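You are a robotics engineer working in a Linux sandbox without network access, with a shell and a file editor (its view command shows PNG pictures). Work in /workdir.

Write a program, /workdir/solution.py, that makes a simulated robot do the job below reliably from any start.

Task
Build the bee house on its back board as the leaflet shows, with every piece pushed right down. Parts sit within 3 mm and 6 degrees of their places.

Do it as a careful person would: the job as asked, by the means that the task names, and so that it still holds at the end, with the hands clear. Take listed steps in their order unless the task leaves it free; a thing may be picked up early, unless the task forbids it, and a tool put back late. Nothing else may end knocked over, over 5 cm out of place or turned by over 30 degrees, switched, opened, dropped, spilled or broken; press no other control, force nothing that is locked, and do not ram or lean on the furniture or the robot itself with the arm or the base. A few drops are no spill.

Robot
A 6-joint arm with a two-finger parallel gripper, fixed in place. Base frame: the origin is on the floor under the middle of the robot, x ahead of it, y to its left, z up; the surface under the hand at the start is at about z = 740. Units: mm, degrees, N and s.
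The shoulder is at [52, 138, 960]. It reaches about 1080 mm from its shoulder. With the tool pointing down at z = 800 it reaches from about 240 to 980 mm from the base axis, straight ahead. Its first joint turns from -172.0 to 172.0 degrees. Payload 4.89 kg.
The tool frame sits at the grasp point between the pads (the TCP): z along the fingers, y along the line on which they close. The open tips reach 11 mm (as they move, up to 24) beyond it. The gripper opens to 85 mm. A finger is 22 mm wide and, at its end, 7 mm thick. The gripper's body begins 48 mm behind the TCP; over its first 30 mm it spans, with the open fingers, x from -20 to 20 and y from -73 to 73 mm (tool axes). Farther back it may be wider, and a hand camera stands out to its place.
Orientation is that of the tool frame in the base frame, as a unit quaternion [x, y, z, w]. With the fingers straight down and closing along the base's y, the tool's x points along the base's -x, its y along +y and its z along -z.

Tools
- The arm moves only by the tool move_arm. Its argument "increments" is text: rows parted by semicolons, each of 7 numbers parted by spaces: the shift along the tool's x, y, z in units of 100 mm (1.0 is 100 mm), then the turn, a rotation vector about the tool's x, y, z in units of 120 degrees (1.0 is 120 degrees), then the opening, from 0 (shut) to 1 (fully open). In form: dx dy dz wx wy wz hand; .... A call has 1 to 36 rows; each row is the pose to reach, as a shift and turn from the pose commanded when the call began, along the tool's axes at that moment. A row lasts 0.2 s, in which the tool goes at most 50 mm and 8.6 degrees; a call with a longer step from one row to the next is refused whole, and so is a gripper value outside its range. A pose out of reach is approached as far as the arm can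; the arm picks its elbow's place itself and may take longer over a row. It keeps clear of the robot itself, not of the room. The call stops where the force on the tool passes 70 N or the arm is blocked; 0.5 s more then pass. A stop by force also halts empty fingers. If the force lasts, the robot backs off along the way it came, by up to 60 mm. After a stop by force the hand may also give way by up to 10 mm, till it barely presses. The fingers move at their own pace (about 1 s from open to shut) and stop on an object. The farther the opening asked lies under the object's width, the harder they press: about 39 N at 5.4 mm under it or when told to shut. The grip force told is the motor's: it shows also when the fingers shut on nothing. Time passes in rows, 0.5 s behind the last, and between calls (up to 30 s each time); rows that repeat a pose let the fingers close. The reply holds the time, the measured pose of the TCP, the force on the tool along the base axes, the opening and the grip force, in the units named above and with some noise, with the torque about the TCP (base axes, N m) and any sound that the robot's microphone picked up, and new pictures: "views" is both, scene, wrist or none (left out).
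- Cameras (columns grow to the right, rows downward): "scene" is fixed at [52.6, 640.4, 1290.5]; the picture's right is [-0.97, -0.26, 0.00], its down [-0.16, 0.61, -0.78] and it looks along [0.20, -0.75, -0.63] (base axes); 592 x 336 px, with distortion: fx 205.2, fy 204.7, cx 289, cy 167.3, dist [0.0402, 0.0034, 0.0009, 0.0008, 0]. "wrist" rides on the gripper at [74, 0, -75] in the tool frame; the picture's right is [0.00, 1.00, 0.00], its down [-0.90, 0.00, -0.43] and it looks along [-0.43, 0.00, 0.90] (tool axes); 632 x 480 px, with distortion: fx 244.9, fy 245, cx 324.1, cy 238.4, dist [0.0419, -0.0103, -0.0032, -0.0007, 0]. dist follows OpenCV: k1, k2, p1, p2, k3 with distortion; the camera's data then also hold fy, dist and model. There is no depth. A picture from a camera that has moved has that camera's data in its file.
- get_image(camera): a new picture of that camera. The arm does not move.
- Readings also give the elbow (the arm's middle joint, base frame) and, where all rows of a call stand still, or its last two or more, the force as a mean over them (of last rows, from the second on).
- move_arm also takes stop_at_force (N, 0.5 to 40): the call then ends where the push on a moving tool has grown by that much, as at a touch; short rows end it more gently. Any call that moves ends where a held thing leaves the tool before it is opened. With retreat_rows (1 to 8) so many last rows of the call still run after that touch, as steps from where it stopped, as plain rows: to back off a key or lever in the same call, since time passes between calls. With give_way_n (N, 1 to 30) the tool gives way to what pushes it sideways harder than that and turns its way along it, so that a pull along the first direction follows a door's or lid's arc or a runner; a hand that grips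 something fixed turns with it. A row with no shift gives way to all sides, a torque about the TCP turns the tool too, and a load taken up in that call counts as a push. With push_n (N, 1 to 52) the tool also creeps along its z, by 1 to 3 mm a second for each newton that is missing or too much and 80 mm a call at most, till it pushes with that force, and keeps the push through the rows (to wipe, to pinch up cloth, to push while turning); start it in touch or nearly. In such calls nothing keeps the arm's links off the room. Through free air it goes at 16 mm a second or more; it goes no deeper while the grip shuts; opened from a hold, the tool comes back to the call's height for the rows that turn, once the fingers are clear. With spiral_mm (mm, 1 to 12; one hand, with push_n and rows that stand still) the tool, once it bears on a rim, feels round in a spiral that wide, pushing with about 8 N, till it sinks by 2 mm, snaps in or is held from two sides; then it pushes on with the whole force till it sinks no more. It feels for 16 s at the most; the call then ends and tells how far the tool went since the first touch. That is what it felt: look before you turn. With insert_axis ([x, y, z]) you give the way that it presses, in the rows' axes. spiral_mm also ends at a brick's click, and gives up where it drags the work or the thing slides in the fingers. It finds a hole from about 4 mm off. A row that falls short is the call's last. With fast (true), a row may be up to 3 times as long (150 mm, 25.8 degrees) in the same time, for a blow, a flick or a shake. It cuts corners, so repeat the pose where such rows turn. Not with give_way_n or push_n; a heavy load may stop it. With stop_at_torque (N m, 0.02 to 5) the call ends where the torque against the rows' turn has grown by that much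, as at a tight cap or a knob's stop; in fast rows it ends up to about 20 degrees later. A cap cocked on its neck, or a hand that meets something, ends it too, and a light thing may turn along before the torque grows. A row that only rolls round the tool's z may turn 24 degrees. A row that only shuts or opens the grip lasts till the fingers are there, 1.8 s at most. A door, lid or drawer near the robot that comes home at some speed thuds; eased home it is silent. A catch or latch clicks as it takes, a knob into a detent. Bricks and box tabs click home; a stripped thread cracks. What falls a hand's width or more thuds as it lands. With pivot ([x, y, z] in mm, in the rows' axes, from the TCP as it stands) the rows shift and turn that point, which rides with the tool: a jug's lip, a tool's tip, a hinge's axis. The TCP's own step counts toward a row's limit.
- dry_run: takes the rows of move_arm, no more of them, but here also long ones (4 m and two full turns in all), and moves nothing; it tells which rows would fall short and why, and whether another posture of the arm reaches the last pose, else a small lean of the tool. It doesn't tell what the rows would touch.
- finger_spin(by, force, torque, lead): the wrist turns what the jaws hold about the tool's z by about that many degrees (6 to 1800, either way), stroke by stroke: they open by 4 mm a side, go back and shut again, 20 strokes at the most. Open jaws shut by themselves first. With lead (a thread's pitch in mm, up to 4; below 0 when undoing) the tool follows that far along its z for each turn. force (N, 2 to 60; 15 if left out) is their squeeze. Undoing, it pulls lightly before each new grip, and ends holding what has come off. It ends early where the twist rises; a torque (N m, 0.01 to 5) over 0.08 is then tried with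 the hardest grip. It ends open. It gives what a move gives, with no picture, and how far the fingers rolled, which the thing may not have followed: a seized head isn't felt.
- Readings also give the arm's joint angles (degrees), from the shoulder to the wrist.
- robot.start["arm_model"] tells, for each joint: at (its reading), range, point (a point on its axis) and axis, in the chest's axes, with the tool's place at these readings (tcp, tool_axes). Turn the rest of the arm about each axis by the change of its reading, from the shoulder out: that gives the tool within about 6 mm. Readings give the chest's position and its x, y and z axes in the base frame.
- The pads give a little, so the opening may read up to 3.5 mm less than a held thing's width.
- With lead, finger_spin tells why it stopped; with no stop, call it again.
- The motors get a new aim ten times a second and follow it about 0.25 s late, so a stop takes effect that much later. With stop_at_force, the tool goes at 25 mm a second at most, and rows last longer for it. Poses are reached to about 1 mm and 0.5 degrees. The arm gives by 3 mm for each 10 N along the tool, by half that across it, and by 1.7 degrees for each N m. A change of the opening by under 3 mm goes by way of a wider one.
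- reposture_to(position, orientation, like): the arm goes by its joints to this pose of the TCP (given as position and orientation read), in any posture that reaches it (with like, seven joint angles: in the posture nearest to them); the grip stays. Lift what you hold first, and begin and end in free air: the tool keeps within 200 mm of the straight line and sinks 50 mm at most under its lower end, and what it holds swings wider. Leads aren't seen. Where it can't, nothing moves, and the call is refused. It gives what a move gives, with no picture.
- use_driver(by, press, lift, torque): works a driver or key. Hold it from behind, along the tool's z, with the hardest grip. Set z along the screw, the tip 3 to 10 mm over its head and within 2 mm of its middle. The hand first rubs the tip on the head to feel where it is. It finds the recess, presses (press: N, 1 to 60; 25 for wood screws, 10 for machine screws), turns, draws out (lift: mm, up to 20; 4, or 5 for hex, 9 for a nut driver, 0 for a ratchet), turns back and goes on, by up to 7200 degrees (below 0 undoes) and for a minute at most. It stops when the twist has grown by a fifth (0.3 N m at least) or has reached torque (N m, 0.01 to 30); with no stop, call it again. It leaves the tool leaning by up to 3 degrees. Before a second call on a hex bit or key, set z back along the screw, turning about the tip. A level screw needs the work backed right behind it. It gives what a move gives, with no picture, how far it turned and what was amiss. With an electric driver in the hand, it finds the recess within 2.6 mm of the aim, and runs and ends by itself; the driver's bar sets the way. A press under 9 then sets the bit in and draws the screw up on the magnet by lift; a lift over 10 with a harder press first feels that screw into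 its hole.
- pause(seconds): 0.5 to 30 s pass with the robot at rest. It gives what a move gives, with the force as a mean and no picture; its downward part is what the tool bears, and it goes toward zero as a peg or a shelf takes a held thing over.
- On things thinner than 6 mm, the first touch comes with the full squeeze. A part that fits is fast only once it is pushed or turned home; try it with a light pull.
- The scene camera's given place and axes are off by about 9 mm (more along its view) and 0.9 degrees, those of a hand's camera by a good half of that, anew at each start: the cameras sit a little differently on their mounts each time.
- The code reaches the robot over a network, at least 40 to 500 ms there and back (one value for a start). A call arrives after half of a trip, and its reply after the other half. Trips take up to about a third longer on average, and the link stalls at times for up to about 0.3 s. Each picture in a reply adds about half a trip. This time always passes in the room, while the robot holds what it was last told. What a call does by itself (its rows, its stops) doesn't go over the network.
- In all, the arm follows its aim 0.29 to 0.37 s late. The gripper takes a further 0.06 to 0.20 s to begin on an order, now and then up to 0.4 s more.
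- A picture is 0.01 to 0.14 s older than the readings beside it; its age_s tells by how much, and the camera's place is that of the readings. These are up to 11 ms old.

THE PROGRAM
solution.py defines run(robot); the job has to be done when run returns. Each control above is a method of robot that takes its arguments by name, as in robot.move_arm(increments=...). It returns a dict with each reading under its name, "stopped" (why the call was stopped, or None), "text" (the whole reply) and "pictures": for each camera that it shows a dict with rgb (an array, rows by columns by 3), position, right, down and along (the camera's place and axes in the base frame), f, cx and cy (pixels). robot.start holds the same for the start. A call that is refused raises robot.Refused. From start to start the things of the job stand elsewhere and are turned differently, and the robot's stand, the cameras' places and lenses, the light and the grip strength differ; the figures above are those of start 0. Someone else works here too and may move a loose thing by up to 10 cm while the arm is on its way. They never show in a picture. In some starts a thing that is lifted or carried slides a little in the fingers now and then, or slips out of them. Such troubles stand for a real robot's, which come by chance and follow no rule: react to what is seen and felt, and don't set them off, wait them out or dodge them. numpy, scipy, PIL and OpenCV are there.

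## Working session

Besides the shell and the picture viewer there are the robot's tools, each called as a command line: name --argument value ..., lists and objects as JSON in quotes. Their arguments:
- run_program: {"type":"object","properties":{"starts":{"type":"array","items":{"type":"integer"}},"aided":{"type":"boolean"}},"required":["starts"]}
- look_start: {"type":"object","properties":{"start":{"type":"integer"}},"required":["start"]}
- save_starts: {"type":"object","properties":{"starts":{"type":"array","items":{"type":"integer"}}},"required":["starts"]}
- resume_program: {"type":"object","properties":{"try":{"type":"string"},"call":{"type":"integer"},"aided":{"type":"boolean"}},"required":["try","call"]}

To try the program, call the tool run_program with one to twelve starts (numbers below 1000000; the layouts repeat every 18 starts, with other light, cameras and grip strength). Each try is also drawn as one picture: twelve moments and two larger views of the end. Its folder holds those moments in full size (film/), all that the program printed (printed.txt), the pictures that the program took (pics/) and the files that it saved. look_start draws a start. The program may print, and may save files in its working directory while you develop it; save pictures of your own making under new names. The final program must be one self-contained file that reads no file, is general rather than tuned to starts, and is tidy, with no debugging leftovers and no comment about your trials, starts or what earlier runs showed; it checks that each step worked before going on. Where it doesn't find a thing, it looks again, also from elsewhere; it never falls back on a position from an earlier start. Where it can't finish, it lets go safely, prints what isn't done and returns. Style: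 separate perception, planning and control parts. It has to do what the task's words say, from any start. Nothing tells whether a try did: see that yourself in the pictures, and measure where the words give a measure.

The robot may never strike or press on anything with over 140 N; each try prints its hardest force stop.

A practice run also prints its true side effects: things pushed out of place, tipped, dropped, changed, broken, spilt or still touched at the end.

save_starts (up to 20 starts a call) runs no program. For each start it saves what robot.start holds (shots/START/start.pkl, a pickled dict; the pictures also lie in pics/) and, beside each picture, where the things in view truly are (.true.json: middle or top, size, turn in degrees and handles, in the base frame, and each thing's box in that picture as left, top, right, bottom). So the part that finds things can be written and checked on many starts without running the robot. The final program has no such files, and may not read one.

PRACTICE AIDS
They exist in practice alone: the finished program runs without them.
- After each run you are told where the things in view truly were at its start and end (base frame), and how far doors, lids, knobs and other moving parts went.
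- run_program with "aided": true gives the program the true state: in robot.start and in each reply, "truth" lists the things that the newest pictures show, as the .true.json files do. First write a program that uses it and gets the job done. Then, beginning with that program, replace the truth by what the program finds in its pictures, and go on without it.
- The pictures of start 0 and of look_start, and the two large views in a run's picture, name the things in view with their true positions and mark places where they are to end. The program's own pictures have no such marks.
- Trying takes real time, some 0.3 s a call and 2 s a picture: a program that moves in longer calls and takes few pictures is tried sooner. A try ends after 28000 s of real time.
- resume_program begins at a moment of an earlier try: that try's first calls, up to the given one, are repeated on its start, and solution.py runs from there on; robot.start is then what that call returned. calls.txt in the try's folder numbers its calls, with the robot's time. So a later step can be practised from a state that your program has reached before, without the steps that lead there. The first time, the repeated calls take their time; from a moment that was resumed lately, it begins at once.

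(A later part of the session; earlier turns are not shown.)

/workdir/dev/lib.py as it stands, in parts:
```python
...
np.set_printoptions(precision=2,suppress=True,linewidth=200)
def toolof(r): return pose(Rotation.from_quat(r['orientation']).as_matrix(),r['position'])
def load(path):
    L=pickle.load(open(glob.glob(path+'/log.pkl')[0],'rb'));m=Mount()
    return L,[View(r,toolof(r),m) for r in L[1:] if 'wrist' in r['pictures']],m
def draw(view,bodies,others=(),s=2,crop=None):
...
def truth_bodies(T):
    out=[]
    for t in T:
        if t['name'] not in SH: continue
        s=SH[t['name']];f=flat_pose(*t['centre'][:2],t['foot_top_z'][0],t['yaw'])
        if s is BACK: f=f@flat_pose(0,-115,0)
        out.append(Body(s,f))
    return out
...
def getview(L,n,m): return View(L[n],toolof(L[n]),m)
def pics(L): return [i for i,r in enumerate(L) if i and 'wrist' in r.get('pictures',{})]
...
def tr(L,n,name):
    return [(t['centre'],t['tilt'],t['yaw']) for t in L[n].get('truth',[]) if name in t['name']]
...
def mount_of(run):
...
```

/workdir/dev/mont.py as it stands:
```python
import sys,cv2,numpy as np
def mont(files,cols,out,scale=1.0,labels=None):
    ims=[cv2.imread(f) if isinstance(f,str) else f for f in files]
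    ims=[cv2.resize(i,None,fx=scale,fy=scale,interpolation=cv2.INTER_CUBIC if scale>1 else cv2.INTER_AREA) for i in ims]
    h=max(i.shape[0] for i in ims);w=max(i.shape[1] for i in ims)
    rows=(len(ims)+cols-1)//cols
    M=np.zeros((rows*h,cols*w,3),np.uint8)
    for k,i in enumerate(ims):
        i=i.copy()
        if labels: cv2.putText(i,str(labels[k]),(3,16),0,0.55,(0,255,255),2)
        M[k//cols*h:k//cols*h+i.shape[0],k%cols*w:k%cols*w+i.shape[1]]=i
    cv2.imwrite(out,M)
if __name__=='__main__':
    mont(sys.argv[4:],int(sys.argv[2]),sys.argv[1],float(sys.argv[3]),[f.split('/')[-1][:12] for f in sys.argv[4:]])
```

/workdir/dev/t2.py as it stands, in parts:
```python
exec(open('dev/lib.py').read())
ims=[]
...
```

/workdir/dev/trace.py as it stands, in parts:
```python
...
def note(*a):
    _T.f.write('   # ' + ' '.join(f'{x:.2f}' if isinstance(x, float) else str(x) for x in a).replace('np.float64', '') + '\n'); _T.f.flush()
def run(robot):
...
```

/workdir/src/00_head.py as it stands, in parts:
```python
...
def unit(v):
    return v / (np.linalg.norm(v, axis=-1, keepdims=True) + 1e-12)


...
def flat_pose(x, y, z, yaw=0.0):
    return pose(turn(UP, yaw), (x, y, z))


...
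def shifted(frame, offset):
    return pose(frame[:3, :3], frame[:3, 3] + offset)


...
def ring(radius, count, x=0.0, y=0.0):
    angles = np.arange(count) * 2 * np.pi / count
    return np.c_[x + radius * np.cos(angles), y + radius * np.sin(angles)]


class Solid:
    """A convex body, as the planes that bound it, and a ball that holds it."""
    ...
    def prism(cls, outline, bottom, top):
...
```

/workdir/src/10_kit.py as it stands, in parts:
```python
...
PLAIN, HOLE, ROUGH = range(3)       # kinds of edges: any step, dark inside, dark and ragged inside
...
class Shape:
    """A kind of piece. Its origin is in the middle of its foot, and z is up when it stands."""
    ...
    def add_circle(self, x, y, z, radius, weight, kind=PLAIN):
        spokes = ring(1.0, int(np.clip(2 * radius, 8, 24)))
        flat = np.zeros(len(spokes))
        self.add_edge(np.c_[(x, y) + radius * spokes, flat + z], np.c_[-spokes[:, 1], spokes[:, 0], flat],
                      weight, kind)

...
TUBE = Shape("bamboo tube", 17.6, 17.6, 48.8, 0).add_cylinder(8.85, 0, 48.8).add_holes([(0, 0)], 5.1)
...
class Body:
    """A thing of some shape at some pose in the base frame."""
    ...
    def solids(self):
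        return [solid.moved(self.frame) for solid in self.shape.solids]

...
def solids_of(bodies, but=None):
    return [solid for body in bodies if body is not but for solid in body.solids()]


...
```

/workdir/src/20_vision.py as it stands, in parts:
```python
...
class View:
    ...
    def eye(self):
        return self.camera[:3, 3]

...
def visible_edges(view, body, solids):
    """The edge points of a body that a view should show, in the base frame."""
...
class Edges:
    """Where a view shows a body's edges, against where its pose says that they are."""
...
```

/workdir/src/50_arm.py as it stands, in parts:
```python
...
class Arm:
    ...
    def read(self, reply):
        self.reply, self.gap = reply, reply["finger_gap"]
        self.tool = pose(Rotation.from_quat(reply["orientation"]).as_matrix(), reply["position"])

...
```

View /workdir/dev/a.png

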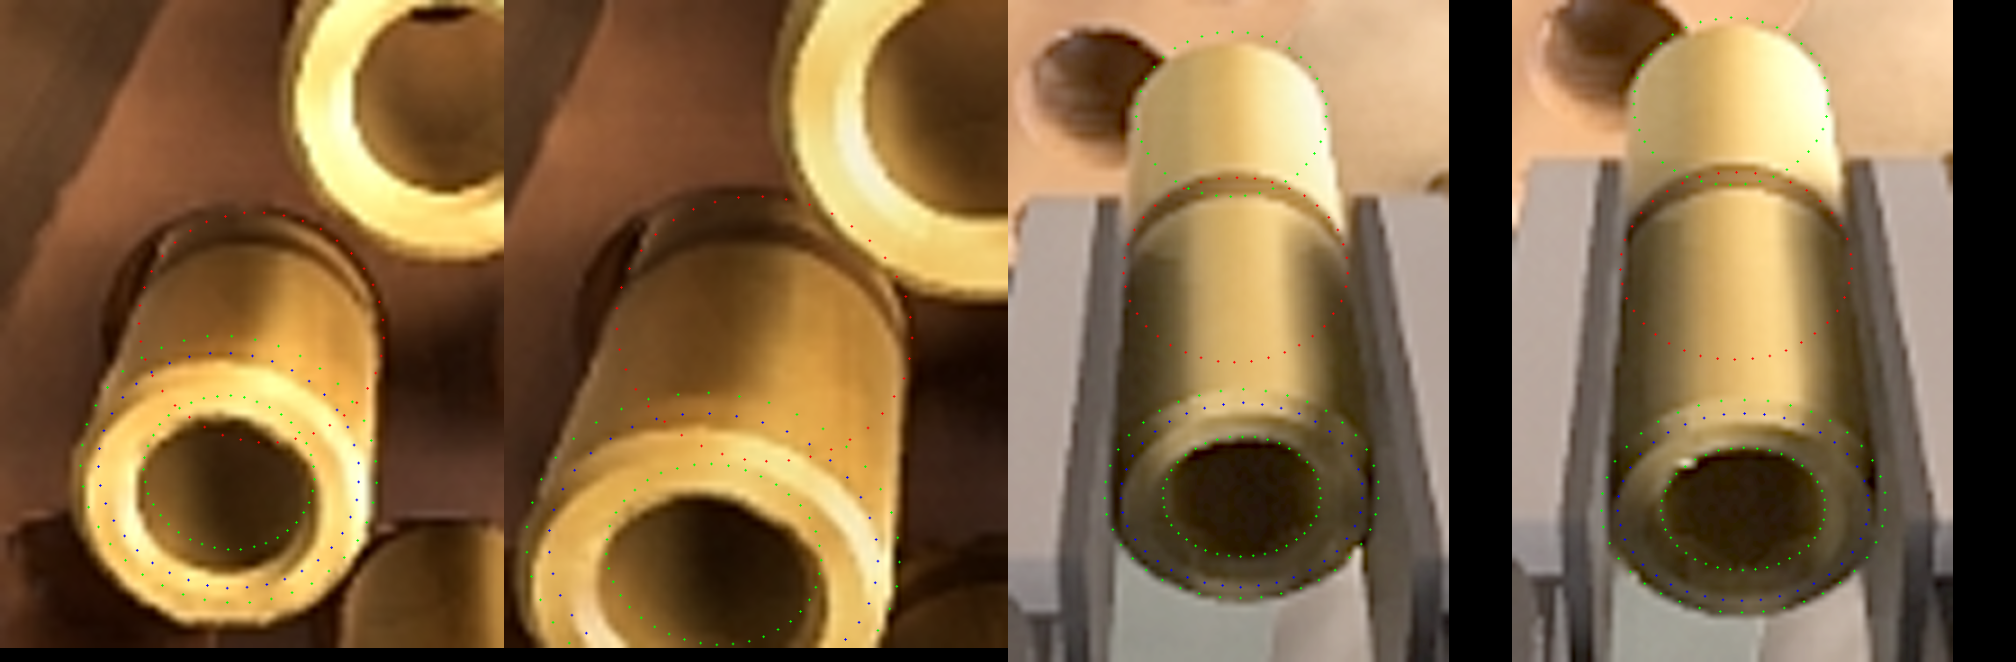

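```bash
cd /workdir; cat > dev/t9.py <<'E'
exec(open('dev/lib.py').read())
data=[]
for s in (35,36,41,44):
    L,m,table,back=mount_of(f'runs/009_start{s}')
    T=[t for t in L[0]['truth'] if 'tube' in t['name']];print(s,round(table,2),T[1]['size'],T[1]['foot_top_z'],T[1]['centre'])
    P=pics(L)
    for t in T:
        if t['foot_top_z'][0]>741: continue
        c=np.array(t['centre'])
        ns=[n for n in P if any(np.abs(np.array(x[0])-c).max()<1.1 for x in tr(L,n,'tube')) and np.linalg.norm(np.array(L[n]['pictures']['wrist']['position'])-c)<300]
        data.append(([getview(L,n,m) for n in ns[:10]],Body(TUBE,flat_pose(*c[:2],table)),truth_bodies([x for x in L[0]['truth'] if x is not t])))
par=dict(R=8.85,zf=1.2,Rf=8.85,Rt=8.85,zt=47.8,rh=5.1,zh=47.8,b1=24.5,b2=27.)
def shape(p):
    s=Shape('t',17.6,17.6,48.8,0);s.solids.append(Solid.prism(ring(8.85,16),p['zf'],min(p['zt'],p['zh'])));s.rods.append((0,0,p['R'],2,47,0.7))
    return s
for it in range(5):
    rows=[];N=len(data);names=['R','zf','Rt','zt','rh','zh','b1','b2']
    for i,(V,b,O) in enumerate(data):
        for key,(r,z,kind) in dict(rod=(0,0,0),foot=('R','zf',PLAIN),top=('Rt','zt',PLAIN),hole=('rh','zh',HOLE),b1=('R','b1',PLAIN),b2=('R','b2',PLAIN)).items():
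            s=shape(par)
            if key!='rod': s.rods=[];s.add_circle(0,0,par[z],par[r],1.0,kind)
            bb=Body(s,b.frame)
            for v in V:
                S=bb.solids()+solids_of(O);e=Edges(v,bb,S,2 if it<2 else 1.5)
                if not e.count: continue
                if key in('b1','b2') and np.linalg.norm(v.eye-b.middle)>230: continue
                pts=visible_edges(v,bb,S)[0];rad=unit((pts-b.frame[:3,3])*(1,1,0))
                A=np.zeros((e.count,2*N+8));A[:,2*i:2*i+2]=e.by_body[:,:2]
                A[:,2*N+names.index('R' if key=='rod' else r)]=(e.by_body[:,:3]*rad).sum(1)
                if key!='rod': A[:,2*N+names.index(z)]=e.by_body[:,2]
                rows.append((A,e.offsets,e.trust,key))
    A=np.vstack([r[0] for r in rows]);y=np.concatenate([r[1] for r in rows]);w=np.concatenate([r[2] for r in rows]);x=np.zeros(A.shape[1])
    for k in range(4):
        W=w/(1+((y-A@x)/0.5)**2);x=np.linalg.solve((A.T*W)@A+0.1*np.eye(len(x)),(A.T*W)@y)
    for i,(V,b,O) in enumerate(data): b.frame=shifted(b.frame,(*x[2*i:2*i+2],0))
    for k,n in enumerate(names): par[n]+=x[2*N+k]
    print({k:round(par[k],2) for k in names},{k:(round(float(np.median(np.abs(np.concatenate([r[1] for r in rows if r[3]==k])))),2),round(float(np.mean(np.concatenate([r[2] for r in rows if r[3]==k]))),2)) for k in ('rod','foot','top','hole','b1','b2')})
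E
python3 dev/t9.py | sed 's/np.float64//g'
```

```text
35 739.86 [18.0, 17.0, 49.0] [740.0, 789.0] [905.0, 140.0, 764.0]
36 740.34 [18.0, 17.0, 49.0] [740.0, 789.0] [532.0, -13.0, 764.0]
41 740.43 [18.0, 17.0, 49.0] [740.0, 789.0] [483.0, -42.0, 764.0]
44 741.04 [18.0, 17.0, 49.0] [740.0, 789.0] [734.0, -216.0, 764.0]
{'R': (8.83), 'zf': (1.58), 'Rt': (8.74), 'zt': (48.5), 'rh': (5.15), 'zh': (48.73), 'b1': (24.05), 'b2': (27.0)} {'rod': (0.56, 0.45), 'foot': (0.52, 0.64), 'top': (0.77, 0.64), 'hole': (0.85, 0.82), 'b1': (0.59, 0.72), 'b2': (0.56, 0.72)}
{'R': (8.88), 'zf': (1.73), 'Rt': (8.76), 'zt': (48.73), 'rh': (5.18), 'zh': (48.86), 'b1': (23.72), 'b2': (27.16)} {'rod': (0.37, 0.45), 'foot': (0.34, 0.64), 'top': (0.5, 0.67), 'hole': (0.32, 0.85), 'b1': (0.51, 0.73), 'b2': (0.32, 0.73)}
{'R': (8.91), 'zf': (1.77), 'Rt': (8.79), 'zt': (48.75), 'rh': (5.18), 'zh': (48.86), 'b1': (23.7), 'b2': (27.21)} {'rod': (0.35, 0.45), 'foot': (0.32, 0.64), 'top': (0.45, 0.66), 'hole': (0.28, 0.85), 'b1': (0.36, 0.72), 'b2': (0.26, 0.72)}
{'R': (8.92), 'zf': (1.78), 'Rt': (8.81), 'zt': (48.75), 'rh': (5.18), 'zh': (48.85), 'b1': (23.72), 'b2': (27.22)} {'rod': (0.35, 0.45), 'foot': (0.32, 0.64), 'top': (0.44, 0.66), 'hole': (0.27, 0.85), 'b1': (0.34, 0.72), 'b2': (0.28, 0.72)}
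{'R': (8.93), 'zf': (1.8), 'Rt': (8.82), 'zt': (48.75), 'rh': (5.18), 'zh': (48.85), 'b1': (23.71), 'b2': (27.23)} {'rod': (0.36, 0.45), 'foot': (0.32, 0.64), 'top': (0.44, 0.66), 'hole': (0.28, 0.85), 'b1': (0.34, 0.72), 'b2': (0.27, 0.72)}
```

```bash
cd /workdir; ls; wc -l src/*.py dev/*.py
```

```text
dev
pics
runs
shots
solution.py
src
start0
   123 src/00_head.py
   278 src/10_kit.py
   248 src/20_vision.py
   241 src/30_find.py
   178 src/35_scene.py
   289 src/40_plan.py
    59 src/50_arm.py
   370 src/60_job.py
    35 dev/base.py
     2 dev/build.py
    66 dev/ef.py
    91 dev/job1.py
    55 dev/lib.py
    20 dev/meas1.py
    30 dev/meas2.py
    51 dev/meas3.py
    14 dev/mont.py
     9 dev/ortho.py
     9 dev/t1.py
    16 dev/t2.py
     8 dev/t3.py
     8 dev/t4.py
    45 dev/t5.py
    14 dev/t6.py
    23 dev/t7.py
    38 dev/t8.py
    37 dev/t9.py
    27 dev/trace.py
  2384 total
```

```bash
cd /workdir; cat src/00_head.py src/10_kit.py
```

```text
"""Builds the bee house on its back board, step by step as the leaflet shows.

Parts of the program:
  kit         the shapes of the pieces and their places in the house
  perception  wrist pictures, edge fitting, camera calibration, finding things
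  planning    reach, clearance of the hand, grasps, free places on the table
  control     arm motions
  job         the leaflet's steps, each with its check and its recovery

Lengths are in mm, angles in degrees, forces in N. A pose is a 4 x 4 matrix.
"""
import collections
import functools
import itertools

import cv2
import numpy as np
from scipy import fft, ndimage
from scipy.spatial.transform import Rotation

UP = np.array([0.0, 0.0, 1.0])


# ======================================================================================
# Geometry
# ======================================================================================

def unit(v):
    return v / (np.linalg.norm(v, axis=-1, keepdims=True) + 1e-12)


def wrap(angle, period=360.0):
    return (angle + period / 2) % period - period / 2


def turn(axis, angle):
    return cv2.Rodrigues(np.radians(np.asarray(axis, float) * angle))[0]


def pose(rotation=None, position=(0, 0, 0)):
    result = np.eye(4)
    if rotation is not None:
        result[:3, :3] = rotation
    result[:3, 3] = position
    return result


def flat_pose(x, y, z, yaw=0.0):
    return pose(turn(UP, yaw), (x, y, z))


def inverse(frame):
    return pose(frame[:3, :3].T, -frame[:3, :3].T @ frame[:3, 3])


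def apply(frame, points):
    return np.asarray(points, float) @ frame[:3, :3].T + frame[:3, 3]


def shifted(frame, offset):
    return pose(frame[:3, :3], frame[:3, 3] + offset)


def about(pivot, rotation):
    """The motion that turns about a point."""
    return pose(rotation, pivot - rotation @ pivot)


def yaw_of(frame):
    return np.degrees(np.arctan2(frame[1, 0], frame[0, 0]))


def angle_between(a, b):
    return np.degrees(np.arccos(np.clip(np.dot(unit(a), unit(b)), -1, 1)))


def rotation_vector(rotation):
    return Rotation.from_matrix(rotation).as_rotvec(degrees=True)


def rectangle(length, width, x=0.0, y=0.0):
    return np.array([(-1, -1), (1, -1), (1, 1), (-1, 1)]) * (length / 2, width / 2) + (x, y)


def ring(radius, count, x=0.0, y=0.0):
    angles = np.arange(count) * 2 * np.pi / count
    return np.c_[x + radius * np.cos(angles), y + radius * np.sin(angles)]


class Solid:
    """A convex body, as the planes that bound it, and a ball that holds it."""

    def __init__(self, normals, offsets, centre, radius):
        self.normals, self.offsets, self.centre, self.radius = normals, offsets, centre, radius

    @classmethod
    def prism(cls, outline, bottom, top):
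        sides = np.roll(outline, -1, axis=0) - outline
        normals = unit(np.c_[sides[:, 1], -sides[:, 0]])
        middle = outline.mean(axis=0)
        radius = np.hypot(np.linalg.norm(outline - middle, axis=1).max(), (top - bottom) / 2)
        return cls(np.vstack([np.c_[normals, np.zeros(len(normals))], UP, -UP]),
                   np.r_[(normals * outline).sum(axis=1), top, -bottom],
                   np.r_[middle, (bottom + top) / 2], radius)

    def moved(self, frame):
        normals = self.normals @ frame[:3, :3].T
        return Solid(normals, self.offsets + normals @ frame[:3, 3], apply(frame, self.centre), self.radius)

    def distance(self, points):
        """A lower bound of each point's distance; negative inside."""
        return (points @ self.normals.T - self.offsets).max(axis=-1)

    def hides(self, points, eye, margin):
        """Tells for each point whether the solid, grown by margin, lies between it and the eye."""
        outside = points @ self.normals.T - self.offsets - margin
        rate = (eye - points) @ self.normals.T
        with np.errstate(divide="ignore", invalid="ignore"):
            crossing = -outside / rate
        enters = np.where(rate < 0, crossing, 0).max(axis=1)
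        leaves = np.where(rate > 0, crossing, 1).min(axis=1)
        return np.maximum(enters, 0) < np.minimum(leaves, 1)


# ======================================================================================
# The kit
# ======================================================================================

BACK_THICKNESS = 18.0
PEG_HEIGHT = 22.0
HOUSE_HEIGHT = 73.0
SOCKET = (0.0, 168.0)
HOLE_FLOOR = 6.0                    # the floor of the block's big holes, over its foot
SOCKET_FLOOR = 10.0
RACK_FLOOR = 4.0
PLAIN, HOLE, ROUGH = range(3)       # kinds of edges: any step, dark inside, dark and ragged inside
TUBE_HOLES = [(-28, 12.5), (0, 12.5), (28, 12.5), (-42, -12.5), (-14, -12.5), (14, -12.5), (42, -12.5)]


class Shape:
    """A kind of piece. Its origin is in the middle of its foot, and z is up when it stands."""

    def __init__(self, name, length, width, height, symmetry):
        self.name, self.length, self.width, self.height = name, length, width, height
        self.symmetry = symmetry        # the turn about z that leaves it the same; 0 for any
        self.solids, self.holes = [], []
        self.rods, self.ball = [], None     # round surfaces, whose outline depends on the view
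        self.points, self.tangents = np.zeros((0, 3)), np.zeros((0, 3))
        self.kinds, self.weights = np.zeros(0, int), np.zeros(0)

    def add_edge(self, points, tangents, weight, kind=PLAIN):
        self.points = np.vstack([self.points, points])
        self.tangents = np.vstack([self.tangents, np.broadcast_to(tangents, points.shape)])
        self.weights = np.r_[self.weights, np.full(len(points), weight)]
        self.kinds = np.r_[self.kinds, np.full(len(points), kind)]

    def add_line(self, start, end, weight, spacing=7.0):
        start, end = np.array(start, float), np.array(end, float)
        count = max(3, int(np.linalg.norm(end - start) / spacing))
        steps = np.arange(1, count + 1)[:, None] / (count + 1)
        self.add_edge(start + steps * (end - start), unit(end - start), weight)

    def add_circle(self, x, y, z, radius, weight, kind=PLAIN):
        spokes = ring(1.0, int(np.clip(2 * radius, 8, 24)))
        flat = np.zeros(len(spokes))
        self.add_edge(np.c_[(x, y) + radius * spokes, flat + z], np.c_[-spokes[:, 1], spokes[:, 0], flat],
                      weight, kind)

    def add_prism(self, outline, top):
        self.solids.append(Solid.prism(outline, 0, top))
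        for a, b in zip(outline, np.roll(outline, -1, axis=0)):
            self.add_line((*a, top), (*b, top), 1.0)
            self.add_line((*a, 0), (*b, 0), 0.4, spacing=12)
            self.add_line((*a, 0), (*a, top), 0.6, spacing=12)
        return self

    def add_cylinder(self, radius, bottom, top, x=0.0, y=0.0, weight=1.0, chamfer=0.0):
        self.solids.append(Solid.prism(ring(radius, 16, x, y), bottom, top))
        self.rods.append((x, y, radius, bottom, top, 0.7 * weight))
        self.add_circle(x, y, top, radius - chamfer, weight)
        self.add_circle(x, y, bottom, radius - 0.3, 0.4 * weight)
        return self

    def add_holes(self, places, radius, through=True, top=None):
        for x, y in places:
            self.holes.append((x, y, radius))
            self.add_circle(x, y, top or self.height, radius, 1.5, kind=HOLE)
            if through:
                self.add_circle(x, y, 0, radius, 1.5, kind=HOLE)
        return self

    def edges(self, eye):
        """Points on the edges seen from eye (own frame), with tangents, weights and kinds."""
        points, tangents, weights = [self.points], [self.tangents], [self.weights]
        for x, y, radius, bottom, top, weight in self.rods:
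            away = eye[:2] - (x, y)
            if np.linalg.norm(away) > 3 * radius:
                spread = np.arccos(radius / np.linalg.norm(away))
                count = max(2, int((top - bottom) / 8))
                heights = np.linspace(bottom, top, count + 2)[1:-1]
                for angle in np.arctan2(away[1], away[0]) + np.array([-spread, spread]):
                    foot = (x + radius * np.cos(angle), y + radius * np.sin(angle))
                    points.append(np.c_[np.tile(foot, (count, 1)), heights])
                    tangents.append(np.tile(UP, (count, 1)))
                    weights.append(np.full(count, weight))
        kinds = np.r_[self.kinds, np.full(sum(map(len, points[1:])), PLAIN)]
        if self.ball:
            centre, radii = self.ball
            away = (eye - centre) / radii
            far = np.linalg.norm(away)
            first = unit(np.cross(away, (0.3, 0.9, 0.1)))
            axes = np.array([first, np.cross(away / far, first)])
            spokes = ring(1.0, 40)
            points.append(centre + radii * (away / far ** 2 + np.sqrt(max(1 - far ** -2, 0)) * spokes @ axes))
            tangents.append(unit(radii * (np.c_[-spokes[:, 1], spokes[:, 0]] @ axes)))
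            weights.append(np.ones(len(spokes)))
            kinds = np.r_[kinds, np.full(len(spokes), ROUGH)]
        return np.vstack(points), np.vstack(tangents), np.concatenate(weights), kinds


def make_board(name, length, hole_offset):
    board = Shape(name, length, 16, 55, 180).add_prism(rectangle(length - 0.2, 15.85), 54.9)
    return board.add_holes([(-hole_offset, 0), (hole_offset, 0)], 4.42, top=54.9)


def make_cone():
    cone = Shape("pine cone", 35, 35, 51, 0)
    cone.solids.append(Solid.prism(ring(10.5, 12), 0, 12))
    cone.rods.append((0, 0, 10.5, 0, 9, 1.0))
    cone.add_circle(0, 0, 0, 10.5, 1.0)
    cone.ball = (np.array([0, 0, 28.0]), np.array([17.5, 17.5, 23.0]))
    cone.solids += [Solid.prism(ring(radius, 12), 28 - half, 28 + half)
                    for radius, half in ((16.5, 6), (13.5, 14), (8, 20))]
    return cone


def make_back_board():
    """Its origin is under the middle of the house's lower edge, and y points at the ridge."""
    back = Shape("back board", 156, 230, BACK_THICKNESS, 360)
    back.add_prism(np.array([(-78, 0), (78, 0), (78, 152), (0, 230), (-78, 152)], float), BACK_THICKNESS)
    back.add_holes([SOCKET], 13.3, through=False)
    pairs = [(55, 8), (70, 36), (70, 106), (50, 63.5), (44, 87), (30, 121), (71.07, 147.6), (32.88, 185.8)]
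    for x, y in [(side * x, y) for x, y in pairs for side in (-1, 1)] + [(0, 218.7)]:
        back.add_cylinder(3.7, BACK_THICKNESS, BACK_THICKNESS + PEG_HEIGHT - 0.6, x, y, weight=0.5)
    return back


def make_leaflet():
    """Its origin is in the middle of its lower edge, and y points out of its back."""
    leaflet = Shape("leaflet", 420, 60, 297, 360)
    leaflet.solids.append(Solid.prism(rectangle(430, 60, 0, 30), 0, 300))
    leaflet.add_line((-210, 0, 0), (210, 0, 0), 1.0)
    for x in (-210, 210):
        leaflet.add_line((x, 0, 0), (x, 0, 200), 1.0, spacing=4)
    return leaflet


BACK = make_back_board()
BLOCK = (Shape("nesting block", 120, 58, 28, 360).add_prism(rectangle(120, 58), 28)
         .add_holes(TUBE_HOLES, 10.05, through=False).add_holes([(-50, 16), (50, 16)], 4.5))
TUBE = Shape("bamboo tube", 17.6, 17.6, 48.8, 0).add_cylinder(8.85, 0, 48.8).add_holes([(0, 0)], 5.1)
LOG = (Shape("drilled log", 43, 43, 50, 60).add_cylinder(21.7, 0, 50, chamfer=0.65)
       .add_holes([(0, 0)], 4.2).add_holes(ring(12.8, 6), 2.5, through=False))
CONE = make_cone()
FLOOR = make_board("floor board", 156, 55)
SHELF = make_board("shelf board", 122, 44)
SIDE = make_board("side board", 108, 35)
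ROOF = make_board("roof board", 130, 27)
RIDGE = Shape("ridge post", 16, 16, 55, 90).add_prism(rectangle(16, 16), 55).add_holes([(0, 0)], 4.5)
RACK = (Shape("tube rack", 180, 84, 12, 360).add_prism(rectangle(180, 84), 12)
        .add_holes([(23 * k, -23 if k % 2 else 23) for k in range(-3, 4)], 10.5, through=False))
LEAFLET, LEAFLET_LEAN = make_leaflet(), 26.0
REVERSIBLE = (FLOOR, SHELF, SIDE, ROOF, RIDGE, TUBE)        # the same upside down
ROUND = (TUBE, LOG, CONE)
PIECES = {BLOCK: 1, TUBE: 7, LOG: 2, CONE: 1, FLOOR: 1, SHELF: 1, SIDE: 2, ROOF: 2, RIDGE: 1}


class Body:
    """A thing of some shape at some pose in the base frame."""

    def __init__(self, shape, frame):
        self.shape, self.frame = shape, frame
        self.evidence = 0.0     # how much of its edges the pictures of the last fit should show
        self.quality = 0.0      # the share of that which they did show

    @property
    def middle(self):
        return apply(self.frame, (0, 115 if self.shape is BACK else 0, self.shape.height / 2))

    def solids(self):
        return [solid.moved(self.frame) for solid in self.shape.solids]

    def hull(self):
        """Points that show how far it reaches."""
        points = self.shape.points
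        if self.shape.ball:
            centre, radii = self.shape.ball
            points = np.vstack([points, centre + radii * unit(np.mgrid[-2:3, -2:3, -2:3].reshape(3, -1).T)])
        return apply(self.frame, points)


def solids_of(bodies, but=None):
    return [solid for body in bodies if body is not but for solid in body.solids()]


def twins(shape):
    """The motions that leave a piece the same."""
    turns = [pose(turn(UP, yaw)) for yaw in range(0, 360, shape.symmetry or 15)]
    flip = about(shape.height / 2 * UP, turn((1, 0, 0), 180))
    return turns + [each @ flip for each in turns if shape in REVERSIBLE]


def resting_poses(shape):
    """The ways in which a piece can rest on the origin, standing first."""
    tips = [((0, 1, 0), 0), ((0, 1, 0), 76 if shape is CONE else 90)]
    if shape.length > shape.width:
        tips += [((1, 0, 0), 90)]
    if shape is BLOCK:
        tips += [((1, 0, 0), -90), ((0, 1, 0), -90)]
    if shape in (BLOCK, LOG):
        tips += [((1, 0, 0), 180)]
    bodies = [Body(shape, pose(turn(*tip))) for tip in tips]
    return [shifted(body.frame, (*-body.middle[:2], -body.hull()[:, 2].min())) for body in bodies]


def turns_needed(shape, frame):
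    """How many quarter turns in the hand it takes to stand a piece up."""
    x, y, z = frame[2, :3]
    if z > 0.8 or (z < -0.8 and shape in REVERSIBLE):
        return 0
    return 1 if z > -0.8 and (abs(x) > abs(y) or shape.length == shape.width) else 2


# A step puts a piece at a place on its carrier. It meets its pegs or hole at the height entry over
# that place, and passes close neighbours on its way down by keeping aside (in the carrier's axes).
Step = collections.namedtuple("Step", "name shape carrier place entry aside")


def leaflet_steps():
    def on_pegs(name, shape, u, v, yaw=0.0, aside=(0, 0)):
        return Step(name, shape, BACK, flat_pose(u, v, BACK_THICKNESS, yaw), PEG_HEIGHT, (*aside, 0))

    def in_hole(name, shape, carrier, u, v, floor):
        return Step(name, shape, carrier, flat_pose(u, v, floor), carrier.height - floor, (0, 0, 0))

    sides = (("left", -1), ("right", 1))
    return [on_pegs("nesting block", BLOCK, 0, 47.5),
            *(in_hole(f"bamboo tube {count}", TUBE, BLOCK, u, v, HOLE_FLOOR)
              for count, (u, v) in enumerate(sorted(TUBE_HOLES), 1)),
            *(on_pegs(f"{name} log", LOG, 30 * side, 121) for name, side in sides),
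            in_hole("pine cone", CONE, BACK, *SOCKET, SOCKET_FLOOR),
            on_pegs("shelf", SHELF, 0, 87),
            on_pegs("floor", FLOOR, 0, 8),
            *(on_pegs(f"{name} side", SIDE, 70 * side, 71, 90, (2 * side, 1.5)) for name, side in sides),
            on_pegs("ridge post", RIDGE, 0, 218.7, 45),
            *(on_pegs(f"{name} roof", ROOF, 51.97 * side, 166.7, -45 * side, (2.5 * side, -1.5))
              for name, side in sides)]


STEPS = leaflet_steps()


# The hand, in the tool frame.

FULL_GAP = 85.0


def finger_tip(gap):
    """How far the finger tips reach beyond the tool's origin at this opening."""
    return 24.3 - 13.3 * (gap / FULL_GAP) ** 2.4


def hand_boxes(gap):
    """Opposite corners of finger pads, finger backs, links, knuckles, palm, camera and wrist."""
    tip, half = finger_tip(gap), gap / 2
    finger = ((11, half, half + 7.5, tip - 38, tip), (8, half + 6, half + 11, tip - 8, tip - 3),
              (8, half + 6, half + 14, tip - 38, tip - 8),
              (14, half + 3, half + 22, tip - 52, tip - 32), (18, 0, half + 31, -50, tip - 46),
              (18, 0, 62 + 0.26 * half, -85, -45))
    boxes = [((-x, side * inner, near), (x, side * outer, far))
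             for side in (-1, 1) for x, inner, outer, near, far in finger]
    boxes += [((-38, -45, -170), (38, 45, -60)), ((40, -45, -120), (105, 45, -58)),
              ((-50, -50, -300), (50, 50, -170))]
    return np.sort(np.array(boxes, float), axis=1)


def hand_solids(gap):
    """The parts of the hand that the camera can see."""
    return [Solid.prism(rectangle(*(high - low)[:2], *(high + low)[:2] / 2), low[2], high[2])
            for low, high in hand_boxes(gap)[:-2]]


@functools.lru_cache(maxsize=None)
def hand_points(gap):
    """Points all over the hand's surface, closest together near the finger tips."""
    points = []
    for low, high in hand_boxes(gap):
        counts = np.ceil((high - low) / (4.0 if high[2] > -5 else 12.0 if high[2] > -100 else 25.0)).astype(int) + 1
        grid = np.stack(np.meshgrid(*map(np.linspace, low, high, counts)), axis=-1).reshape(-1, 3)
        points.append(grid[(np.isclose(grid, low) | np.isclose(grid, high)).any(axis=1)])
    return np.vstack(points)
```

```bash
cd /workdir; cat src/20_vision.py
```

```text
# ======================================================================================
# Perception: pictures and edge fitting
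# ======================================================================================

class Mount:
    """What has to be added to the wrist camera's given pose to get its true one."""

    def __init__(self):
        self.correction = np.eye(4)


class View:
    """One wrist picture with the poses of camera and tool."""

    def __init__(self, reply, tool, mount):
        picture = reply["pictures"]["wrist"]
        self.rgb = np.asarray(picture["rgb"])[:, :, :3]
        self.smooth = cv2.GaussianBlur(self.rgb.astype(np.float32), (0, 0), 0.6)
        axes = Rotation.from_matrix(np.c_[picture["right"], picture["down"], picture["along"]]).as_matrix()
        self.given = pose(axes, picture["position"])
        self.focus = np.array([picture["f"], picture.get("fy", picture["f"])])
        self.centre = np.array([picture["cx"], picture["cy"]])
        self.distortion = np.asarray(picture.get("dist", np.zeros(5)), float)
        self.tool, self.gap, self.mount = tool, reply["finger_gap"], mount
        self.hand = [solid.moved(tool) for solid in hand_solids(self.gap)]
        self._slopes = {}

    @property
    def camera(self):
        return self.given @ self.mount.correction

    @property
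    def eye(self):
        return self.camera[:3, 3]

    def pixels(self, local):
        """Pixels of points given in the camera's frame; far outside for what it cannot see."""
        depth = np.maximum(local[..., 2], 1e-3)
        x, y = local[..., 0] / depth, local[..., 1] / depth
        square = x * x + y * y
        k1, k2, p1, p2, k3 = self.distortion
        gain = 1 + square * (k1 + square * (k2 + square * k3))
        bent = np.stack([x * gain + 2 * p1 * x * y + p2 * (square + 2 * x * x),
                         y * gain + 2 * p2 * x * y + p1 * (square + 2 * y * y)], axis=-1)
        return np.where((square < 2.8)[..., None], bent * self.focus + self.centre, -1e4)

    def project(self, points):
        return self.pixels(apply(inverse(self.camera), points))

    def inside(self, pixels, border=6):
        rows, columns = self.rgb.shape[:2]
        return ((pixels >= border) & (pixels < (columns - border, rows - border))).all(axis=-1)

    def sees(self, points, solids=(), hand_margin=1.5):
        """Tells which points are in the picture and not behind the hand or one of the solids."""
        seen = self.inside(self.project(points))
        if not seen.any():
            return seen
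        eye, middle = self.eye, points.mean(axis=0)
        spread = np.linalg.norm(points - middle, axis=1).max()
        for group, margin in ((self.hand, hand_margin), (solids, -0.5)):
            for solid in group:
                along = np.clip(np.dot(solid.centre - middle, eye - middle) / np.sum((eye - middle) ** 2), 0, 1)
                if np.linalg.norm(middle + along * (eye - middle) - solid.centre) < solid.radius + spread + 3:
                    seen &= ~solid.hides(points, eye, margin)
        return seen

    def sample(self, image, pixels, method=cv2.INTER_LINEAR):
        pixels = np.asarray(pixels, np.float32)
        grid = pixels.reshape(-1, pixels.shape[-2], 2)
        values = cv2.remap(image, grid[..., 0], grid[..., 1], method, borderMode=cv2.BORDER_REPLICATE)
        return values.reshape(pixels.shape[:-1] + image.shape[2:])

    def edge_strength(self, pixels, normals, blur):
        """How clearly (0 to 1) the picture shows an edge at these pixels, across these normals."""
        if blur not in self._slopes:
            image = cv2.GaussianBlur(np.log(self.smooth + 25), (0, 0), blur)
            self._slopes[blur] = [cv2.Sobel(image, cv2.CV_32F, *way, scale=blur / 8) for way in ((1, 0), (0, 1))]
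        right, down = (self.sample(slope, pixels) for slope in self._slopes[blur])
        across = np.linalg.norm(right * normals[..., :1] + down * normals[..., 1:], axis=-1)
        along = np.linalg.norm(right * normals[..., 1:] - down * normals[..., :1], axis=-1)
        across = np.maximum(across - along, 0)
        return across / (across + 0.08)

    def find_edges(self, pixels, normals, kinds, reach):
        """Offsets along the normals to the nearest clear edge, and that edge's contrast."""
        steps = np.arange(-reach - 1.5, reach + 1.51, 0.5)
        line = pixels[:, None] + steps[None, :, None] * normals[:, None]
        aside = np.c_[-normals[:, 1], normals[:, 0]][:, None]
        profile = sum(self.sample(self.smooth, line + k * aside, cv2.INTER_CUBIC) for k in (-0.8, 0, 0.8)) / 3
        rough = kinds == ROUGH
        if rough.any():
            wide = sum(self.sample(self.smooth, line[rough] + k * aside[rough]) for k in range(-3, 4)) / 7
            blue = np.minimum.accumulate(wide[:, ::-1, 2:], axis=1)[:, ::-1]
            profile[rough] = np.maximum(blue, 0.45 * blue[:, -1:])
        change = profile[:, 2:] - profile[:, :-2]
        slope = np.linalg.norm(change, axis=2)
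        before, here, after = slope[:, :-2], slope[:, 1:-1], slope[:, 2:]
        contrast = here / (profile[:, 2:-2].mean(axis=2) + 25)
        is_peak = (here >= after) & (here > before) & ((kinds[:, None] == PLAIN) | (change[:, 1:-1].sum(axis=2) > 0))
        steps = steps[2:-2]
        merit = is_peak * contrast / (contrast + 0.12) * np.exp(-0.5 * (steps / (0.7 * reach)) ** 2)
        best = (np.arange(len(pixels)), merit.argmax(axis=1))
        bend = np.minimum(before[best] - 2 * here[best] + after[best], -1e-6)
        offsets = steps[best[1]] + np.clip(0.25 * (before[best] - after[best]) / bend, -0.5, 0.5)
        return offsets, np.where(merit[best] > 0, contrast[best], 0)


def image_normals(view, points, tangents):
    """Pixels of edge points and the edges' normals there; those of a hole point out of it."""
    pixels = view.project(points)
    ahead = unit(view.project(points + 0.1 * tangents) - pixels)
    return pixels, np.stack([-ahead[..., 1], ahead[..., 0]], axis=-1)


def visible_edges(view, body, solids):
    """The edge points of a body that a view should show, in the base frame."""
    points, tangents, weights, kinds = body.shape.edges(apply(inverse(body.frame), view.eye))
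    tangents = np.where(((kinds == HOLE) & (points[:, 2] == 0))[:, None], -tangents, tangents)
    points, tangents = apply(body.frame, points), tangents @ body.frame[:3, :3].T
    sight = unit(points - view.eye)
    keep = view.sees(points, solids) & (np.abs((sight * tangents).sum(axis=1)) < 0.96)
    keep &= (kinds != HOLE) | (np.abs(sight @ body.frame[:3, 2]) > 0.3)
    return points[keep], tangents[keep], weights[keep], kinds[keep]


class Edges:
    """Where a view shows a body's edges, against where its pose says that they are."""

    LEAST_CONTRAST = 0.035

    def __init__(self, view, body, solids, reach):
        points, tangents, self.weights, kinds = visible_edges(view, body, solids)
        self.count = len(points)
        if not self.count:
            return
        pixels, normals = image_normals(view, points, tangents)
        self.offsets, contrast = view.find_edges(pixels, normals, kinds, reach)
        self.trust = self.weights * (contrast > self.LEAST_CONTRAST) * contrast / (contrast + 0.08)
        camera = view.camera
        local = apply(inverse(camera), points)
        slack = 0.9 + (kinds == ROUGH) * 0.8 * view.focus[0] / local[:, 2]
        self.found = (contrast > self.LEAST_CONTRAST) & (np.abs(self.offsets) < slack)
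        scaled = normals * view.focus
        pull = np.c_[scaled, -(scaled * local[:, :2]).sum(axis=1) / local[:, 2]] / local[:, 2:]
        push = pull @ camera[:3, :3].T
        # Pixels of offset for each mm and degree by which the body or the camera moves.
        self.by_body = np.c_[push, np.radians(np.cross(points - body.middle, push))]
        self.by_camera = -np.c_[pull, np.radians(np.cross(local, pull))]


def move_by(frame, pivot, change):
    """The pose after a shift (change[:3]) and a turn (change[3:]) about the pivot."""
    return shifted(about(pivot, turn(change[3:], 1)) @ frame, change[:3])


ON_TABLE = np.diag([30.0, 30, 0, 0, 0, 30])
ANY_POSE = np.diag([10.0, 10, 5, 5, 5, 10])


def fit(views, bodies, others=(), freedom=ON_TABLE, reaches=(5, 3, 2, 2), calibrate=False):
    """Moves the bodies till their edges match the views, and rates the match.

    The columns of freedom are the motions that a body may make, each as large as is likely.
    With calibrate, the camera's mount and the height of the table are fitted as well.
    """
    fixed = solids_of(other for other in others if other not in bodies)
    size = freedom.shape[1]
    shared = size * len(bodies)
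    moved = np.zeros(shared + 7)
    shared_freedom = np.array([8.0, 8, 8, 1, 1, 1, 8]) * calibrate
    for reach in reaches:
        solids = fixed + solids_of(bodies)
        blocks = []
        for index, body in enumerate(bodies):
            found = total = 0.0
            for edges in (Edges(view, body, solids, reach) for view in views):
                if edges.count:
                    columns = np.r_[index * size + np.arange(size), shared + np.arange(7)]
                    slopes = np.c_[edges.by_body @ freedom,
                                   np.c_[edges.by_camera, edges.by_body[:, 2]] * shared_freedom]
                    blocks.append((columns, slopes, edges.offsets, edges.trust))
                    found += edges.weights @ edges.found
                    total += edges.weights.sum()
            body.evidence, body.quality = total, found / max(total, 12)
        step = np.zeros(len(moved))
        for scale in (reach / 2, reach / 3, reach / 4, reach / 5):
            normal, pull = np.eye(len(moved)), -moved
            for columns, slopes, offsets, trust in blocks:
                weighted = slopes.T * 2 * trust / (1 + ((offsets - slopes @ step[columns]) / scale) ** 2)
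                normal[np.ix_(columns, columns)] += weighted @ slopes
                pull[columns] += weighted @ offsets
            step = np.linalg.solve(normal, pull)
        moved += step
        common = step[shared:] * shared_freedom
        for index, body in enumerate(bodies):
            change = freedom @ step[index * size:(index + 1) * size] + (0, 0, common[6], 0, 0, 0)
            body.frame = move_by(body.frame, body.middle, change)
        if calibrate:
            mount = views[0].mount
            mount.correction = mount.correction @ pose(turn(common[3:6], 1), common[:3])


def best_poses(views, shape, frames, others=(), blur=1.5):
    """Rates many poses of a shape at once, by the edges that the views show there."""
    frames = np.asarray(frames)
    solids = solids_of(others)
    sums, counts = np.zeros(len(frames)), np.zeros(len(frames))
    _, groups = np.unique(np.round(frames[:, :3, :3].reshape(-1, 9), 3), axis=0, return_inverse=True)
    for group in range(groups.max() + 1):
        members = np.flatnonzero(groups.ravel() == group)
        body = Body(shape, pose(frames[members[0], :3, :3], frames[members, :3, 3].mean(axis=0)))
        shifts = frames[members, :3, 3] - body.frame[:3, 3]
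        for view in views:
            points, tangents, weights, _ = visible_edges(view, body, solids + body.solids()[:4])
            if len(points):
                _, normals = image_normals(view, points, tangents)
                sums[members] += view.edge_strength(view.project(points + shifts[:, None]), normals, blur) @ weights
                counts[members] += weights.sum()
    return sums / np.maximum(counts, 12)


def calibrate_on_fingers(views):
    """A first estimate of the camera's place, from where the open fingers are in its pictures."""
    view = views[0]
    still = np.median([each.smooth.mean(axis=2) for each in views], axis=0).astype(np.float32)
    pads = Shape("finger pads", 0, 0, 0, 0)
    inner, outer = view.gap / 2, view.gap / 2 + 7.3
    for side in (-1, 1):
        corners = [(11, outer, -4), (11, outer, 7.3), (11, inner, 7.3), (7, inner, 10.5),
                   (-7, inner, 10.5), (-11, inner, 6), (-11, inner, -26)]
        for index in (0, 1, 3, 5):
            start, end = (np.array(corner) * (1, side, 1) for corner in corners[index:index + 2][::side])
            pads.add_line(start, end, 1.0, spacing=1.2 if index == 1 else 3)
    to_camera = inverse(view.given) @ view.tool
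    points, tangents = apply(to_camera, pads.points), pads.tangents @ to_camera[:3, :3].T
    best = np.zeros(3)
    for span, step, blur in ((np.array([16, 16, 32]), 2.0, 2.0), (np.full(3, 3), 0.5, 1.0)):
        shifts = best + np.stack(np.meshgrid(*(np.arange(-s, s + 0.01, step) for s in span)), -1).reshape(-1, 3)
        pixels = view.pixels(points - shifts[:, None])
        ahead = unit(view.pixels(points + 0.1 * tangents - shifts[:, None]) - pixels)
        across = blur * np.stack([-ahead[..., 1], ahead[..., 0]], axis=-1)
        image = np.log(cv2.GaussianBlur(still, (0, 0), blur) + 25)
        rise = view.sample(image, pixels + across) - view.sample(image, pixels - across)
        best = shifts[rise.mean(axis=1).argmax()]
    view.mount.correction = pose(None, best)
```

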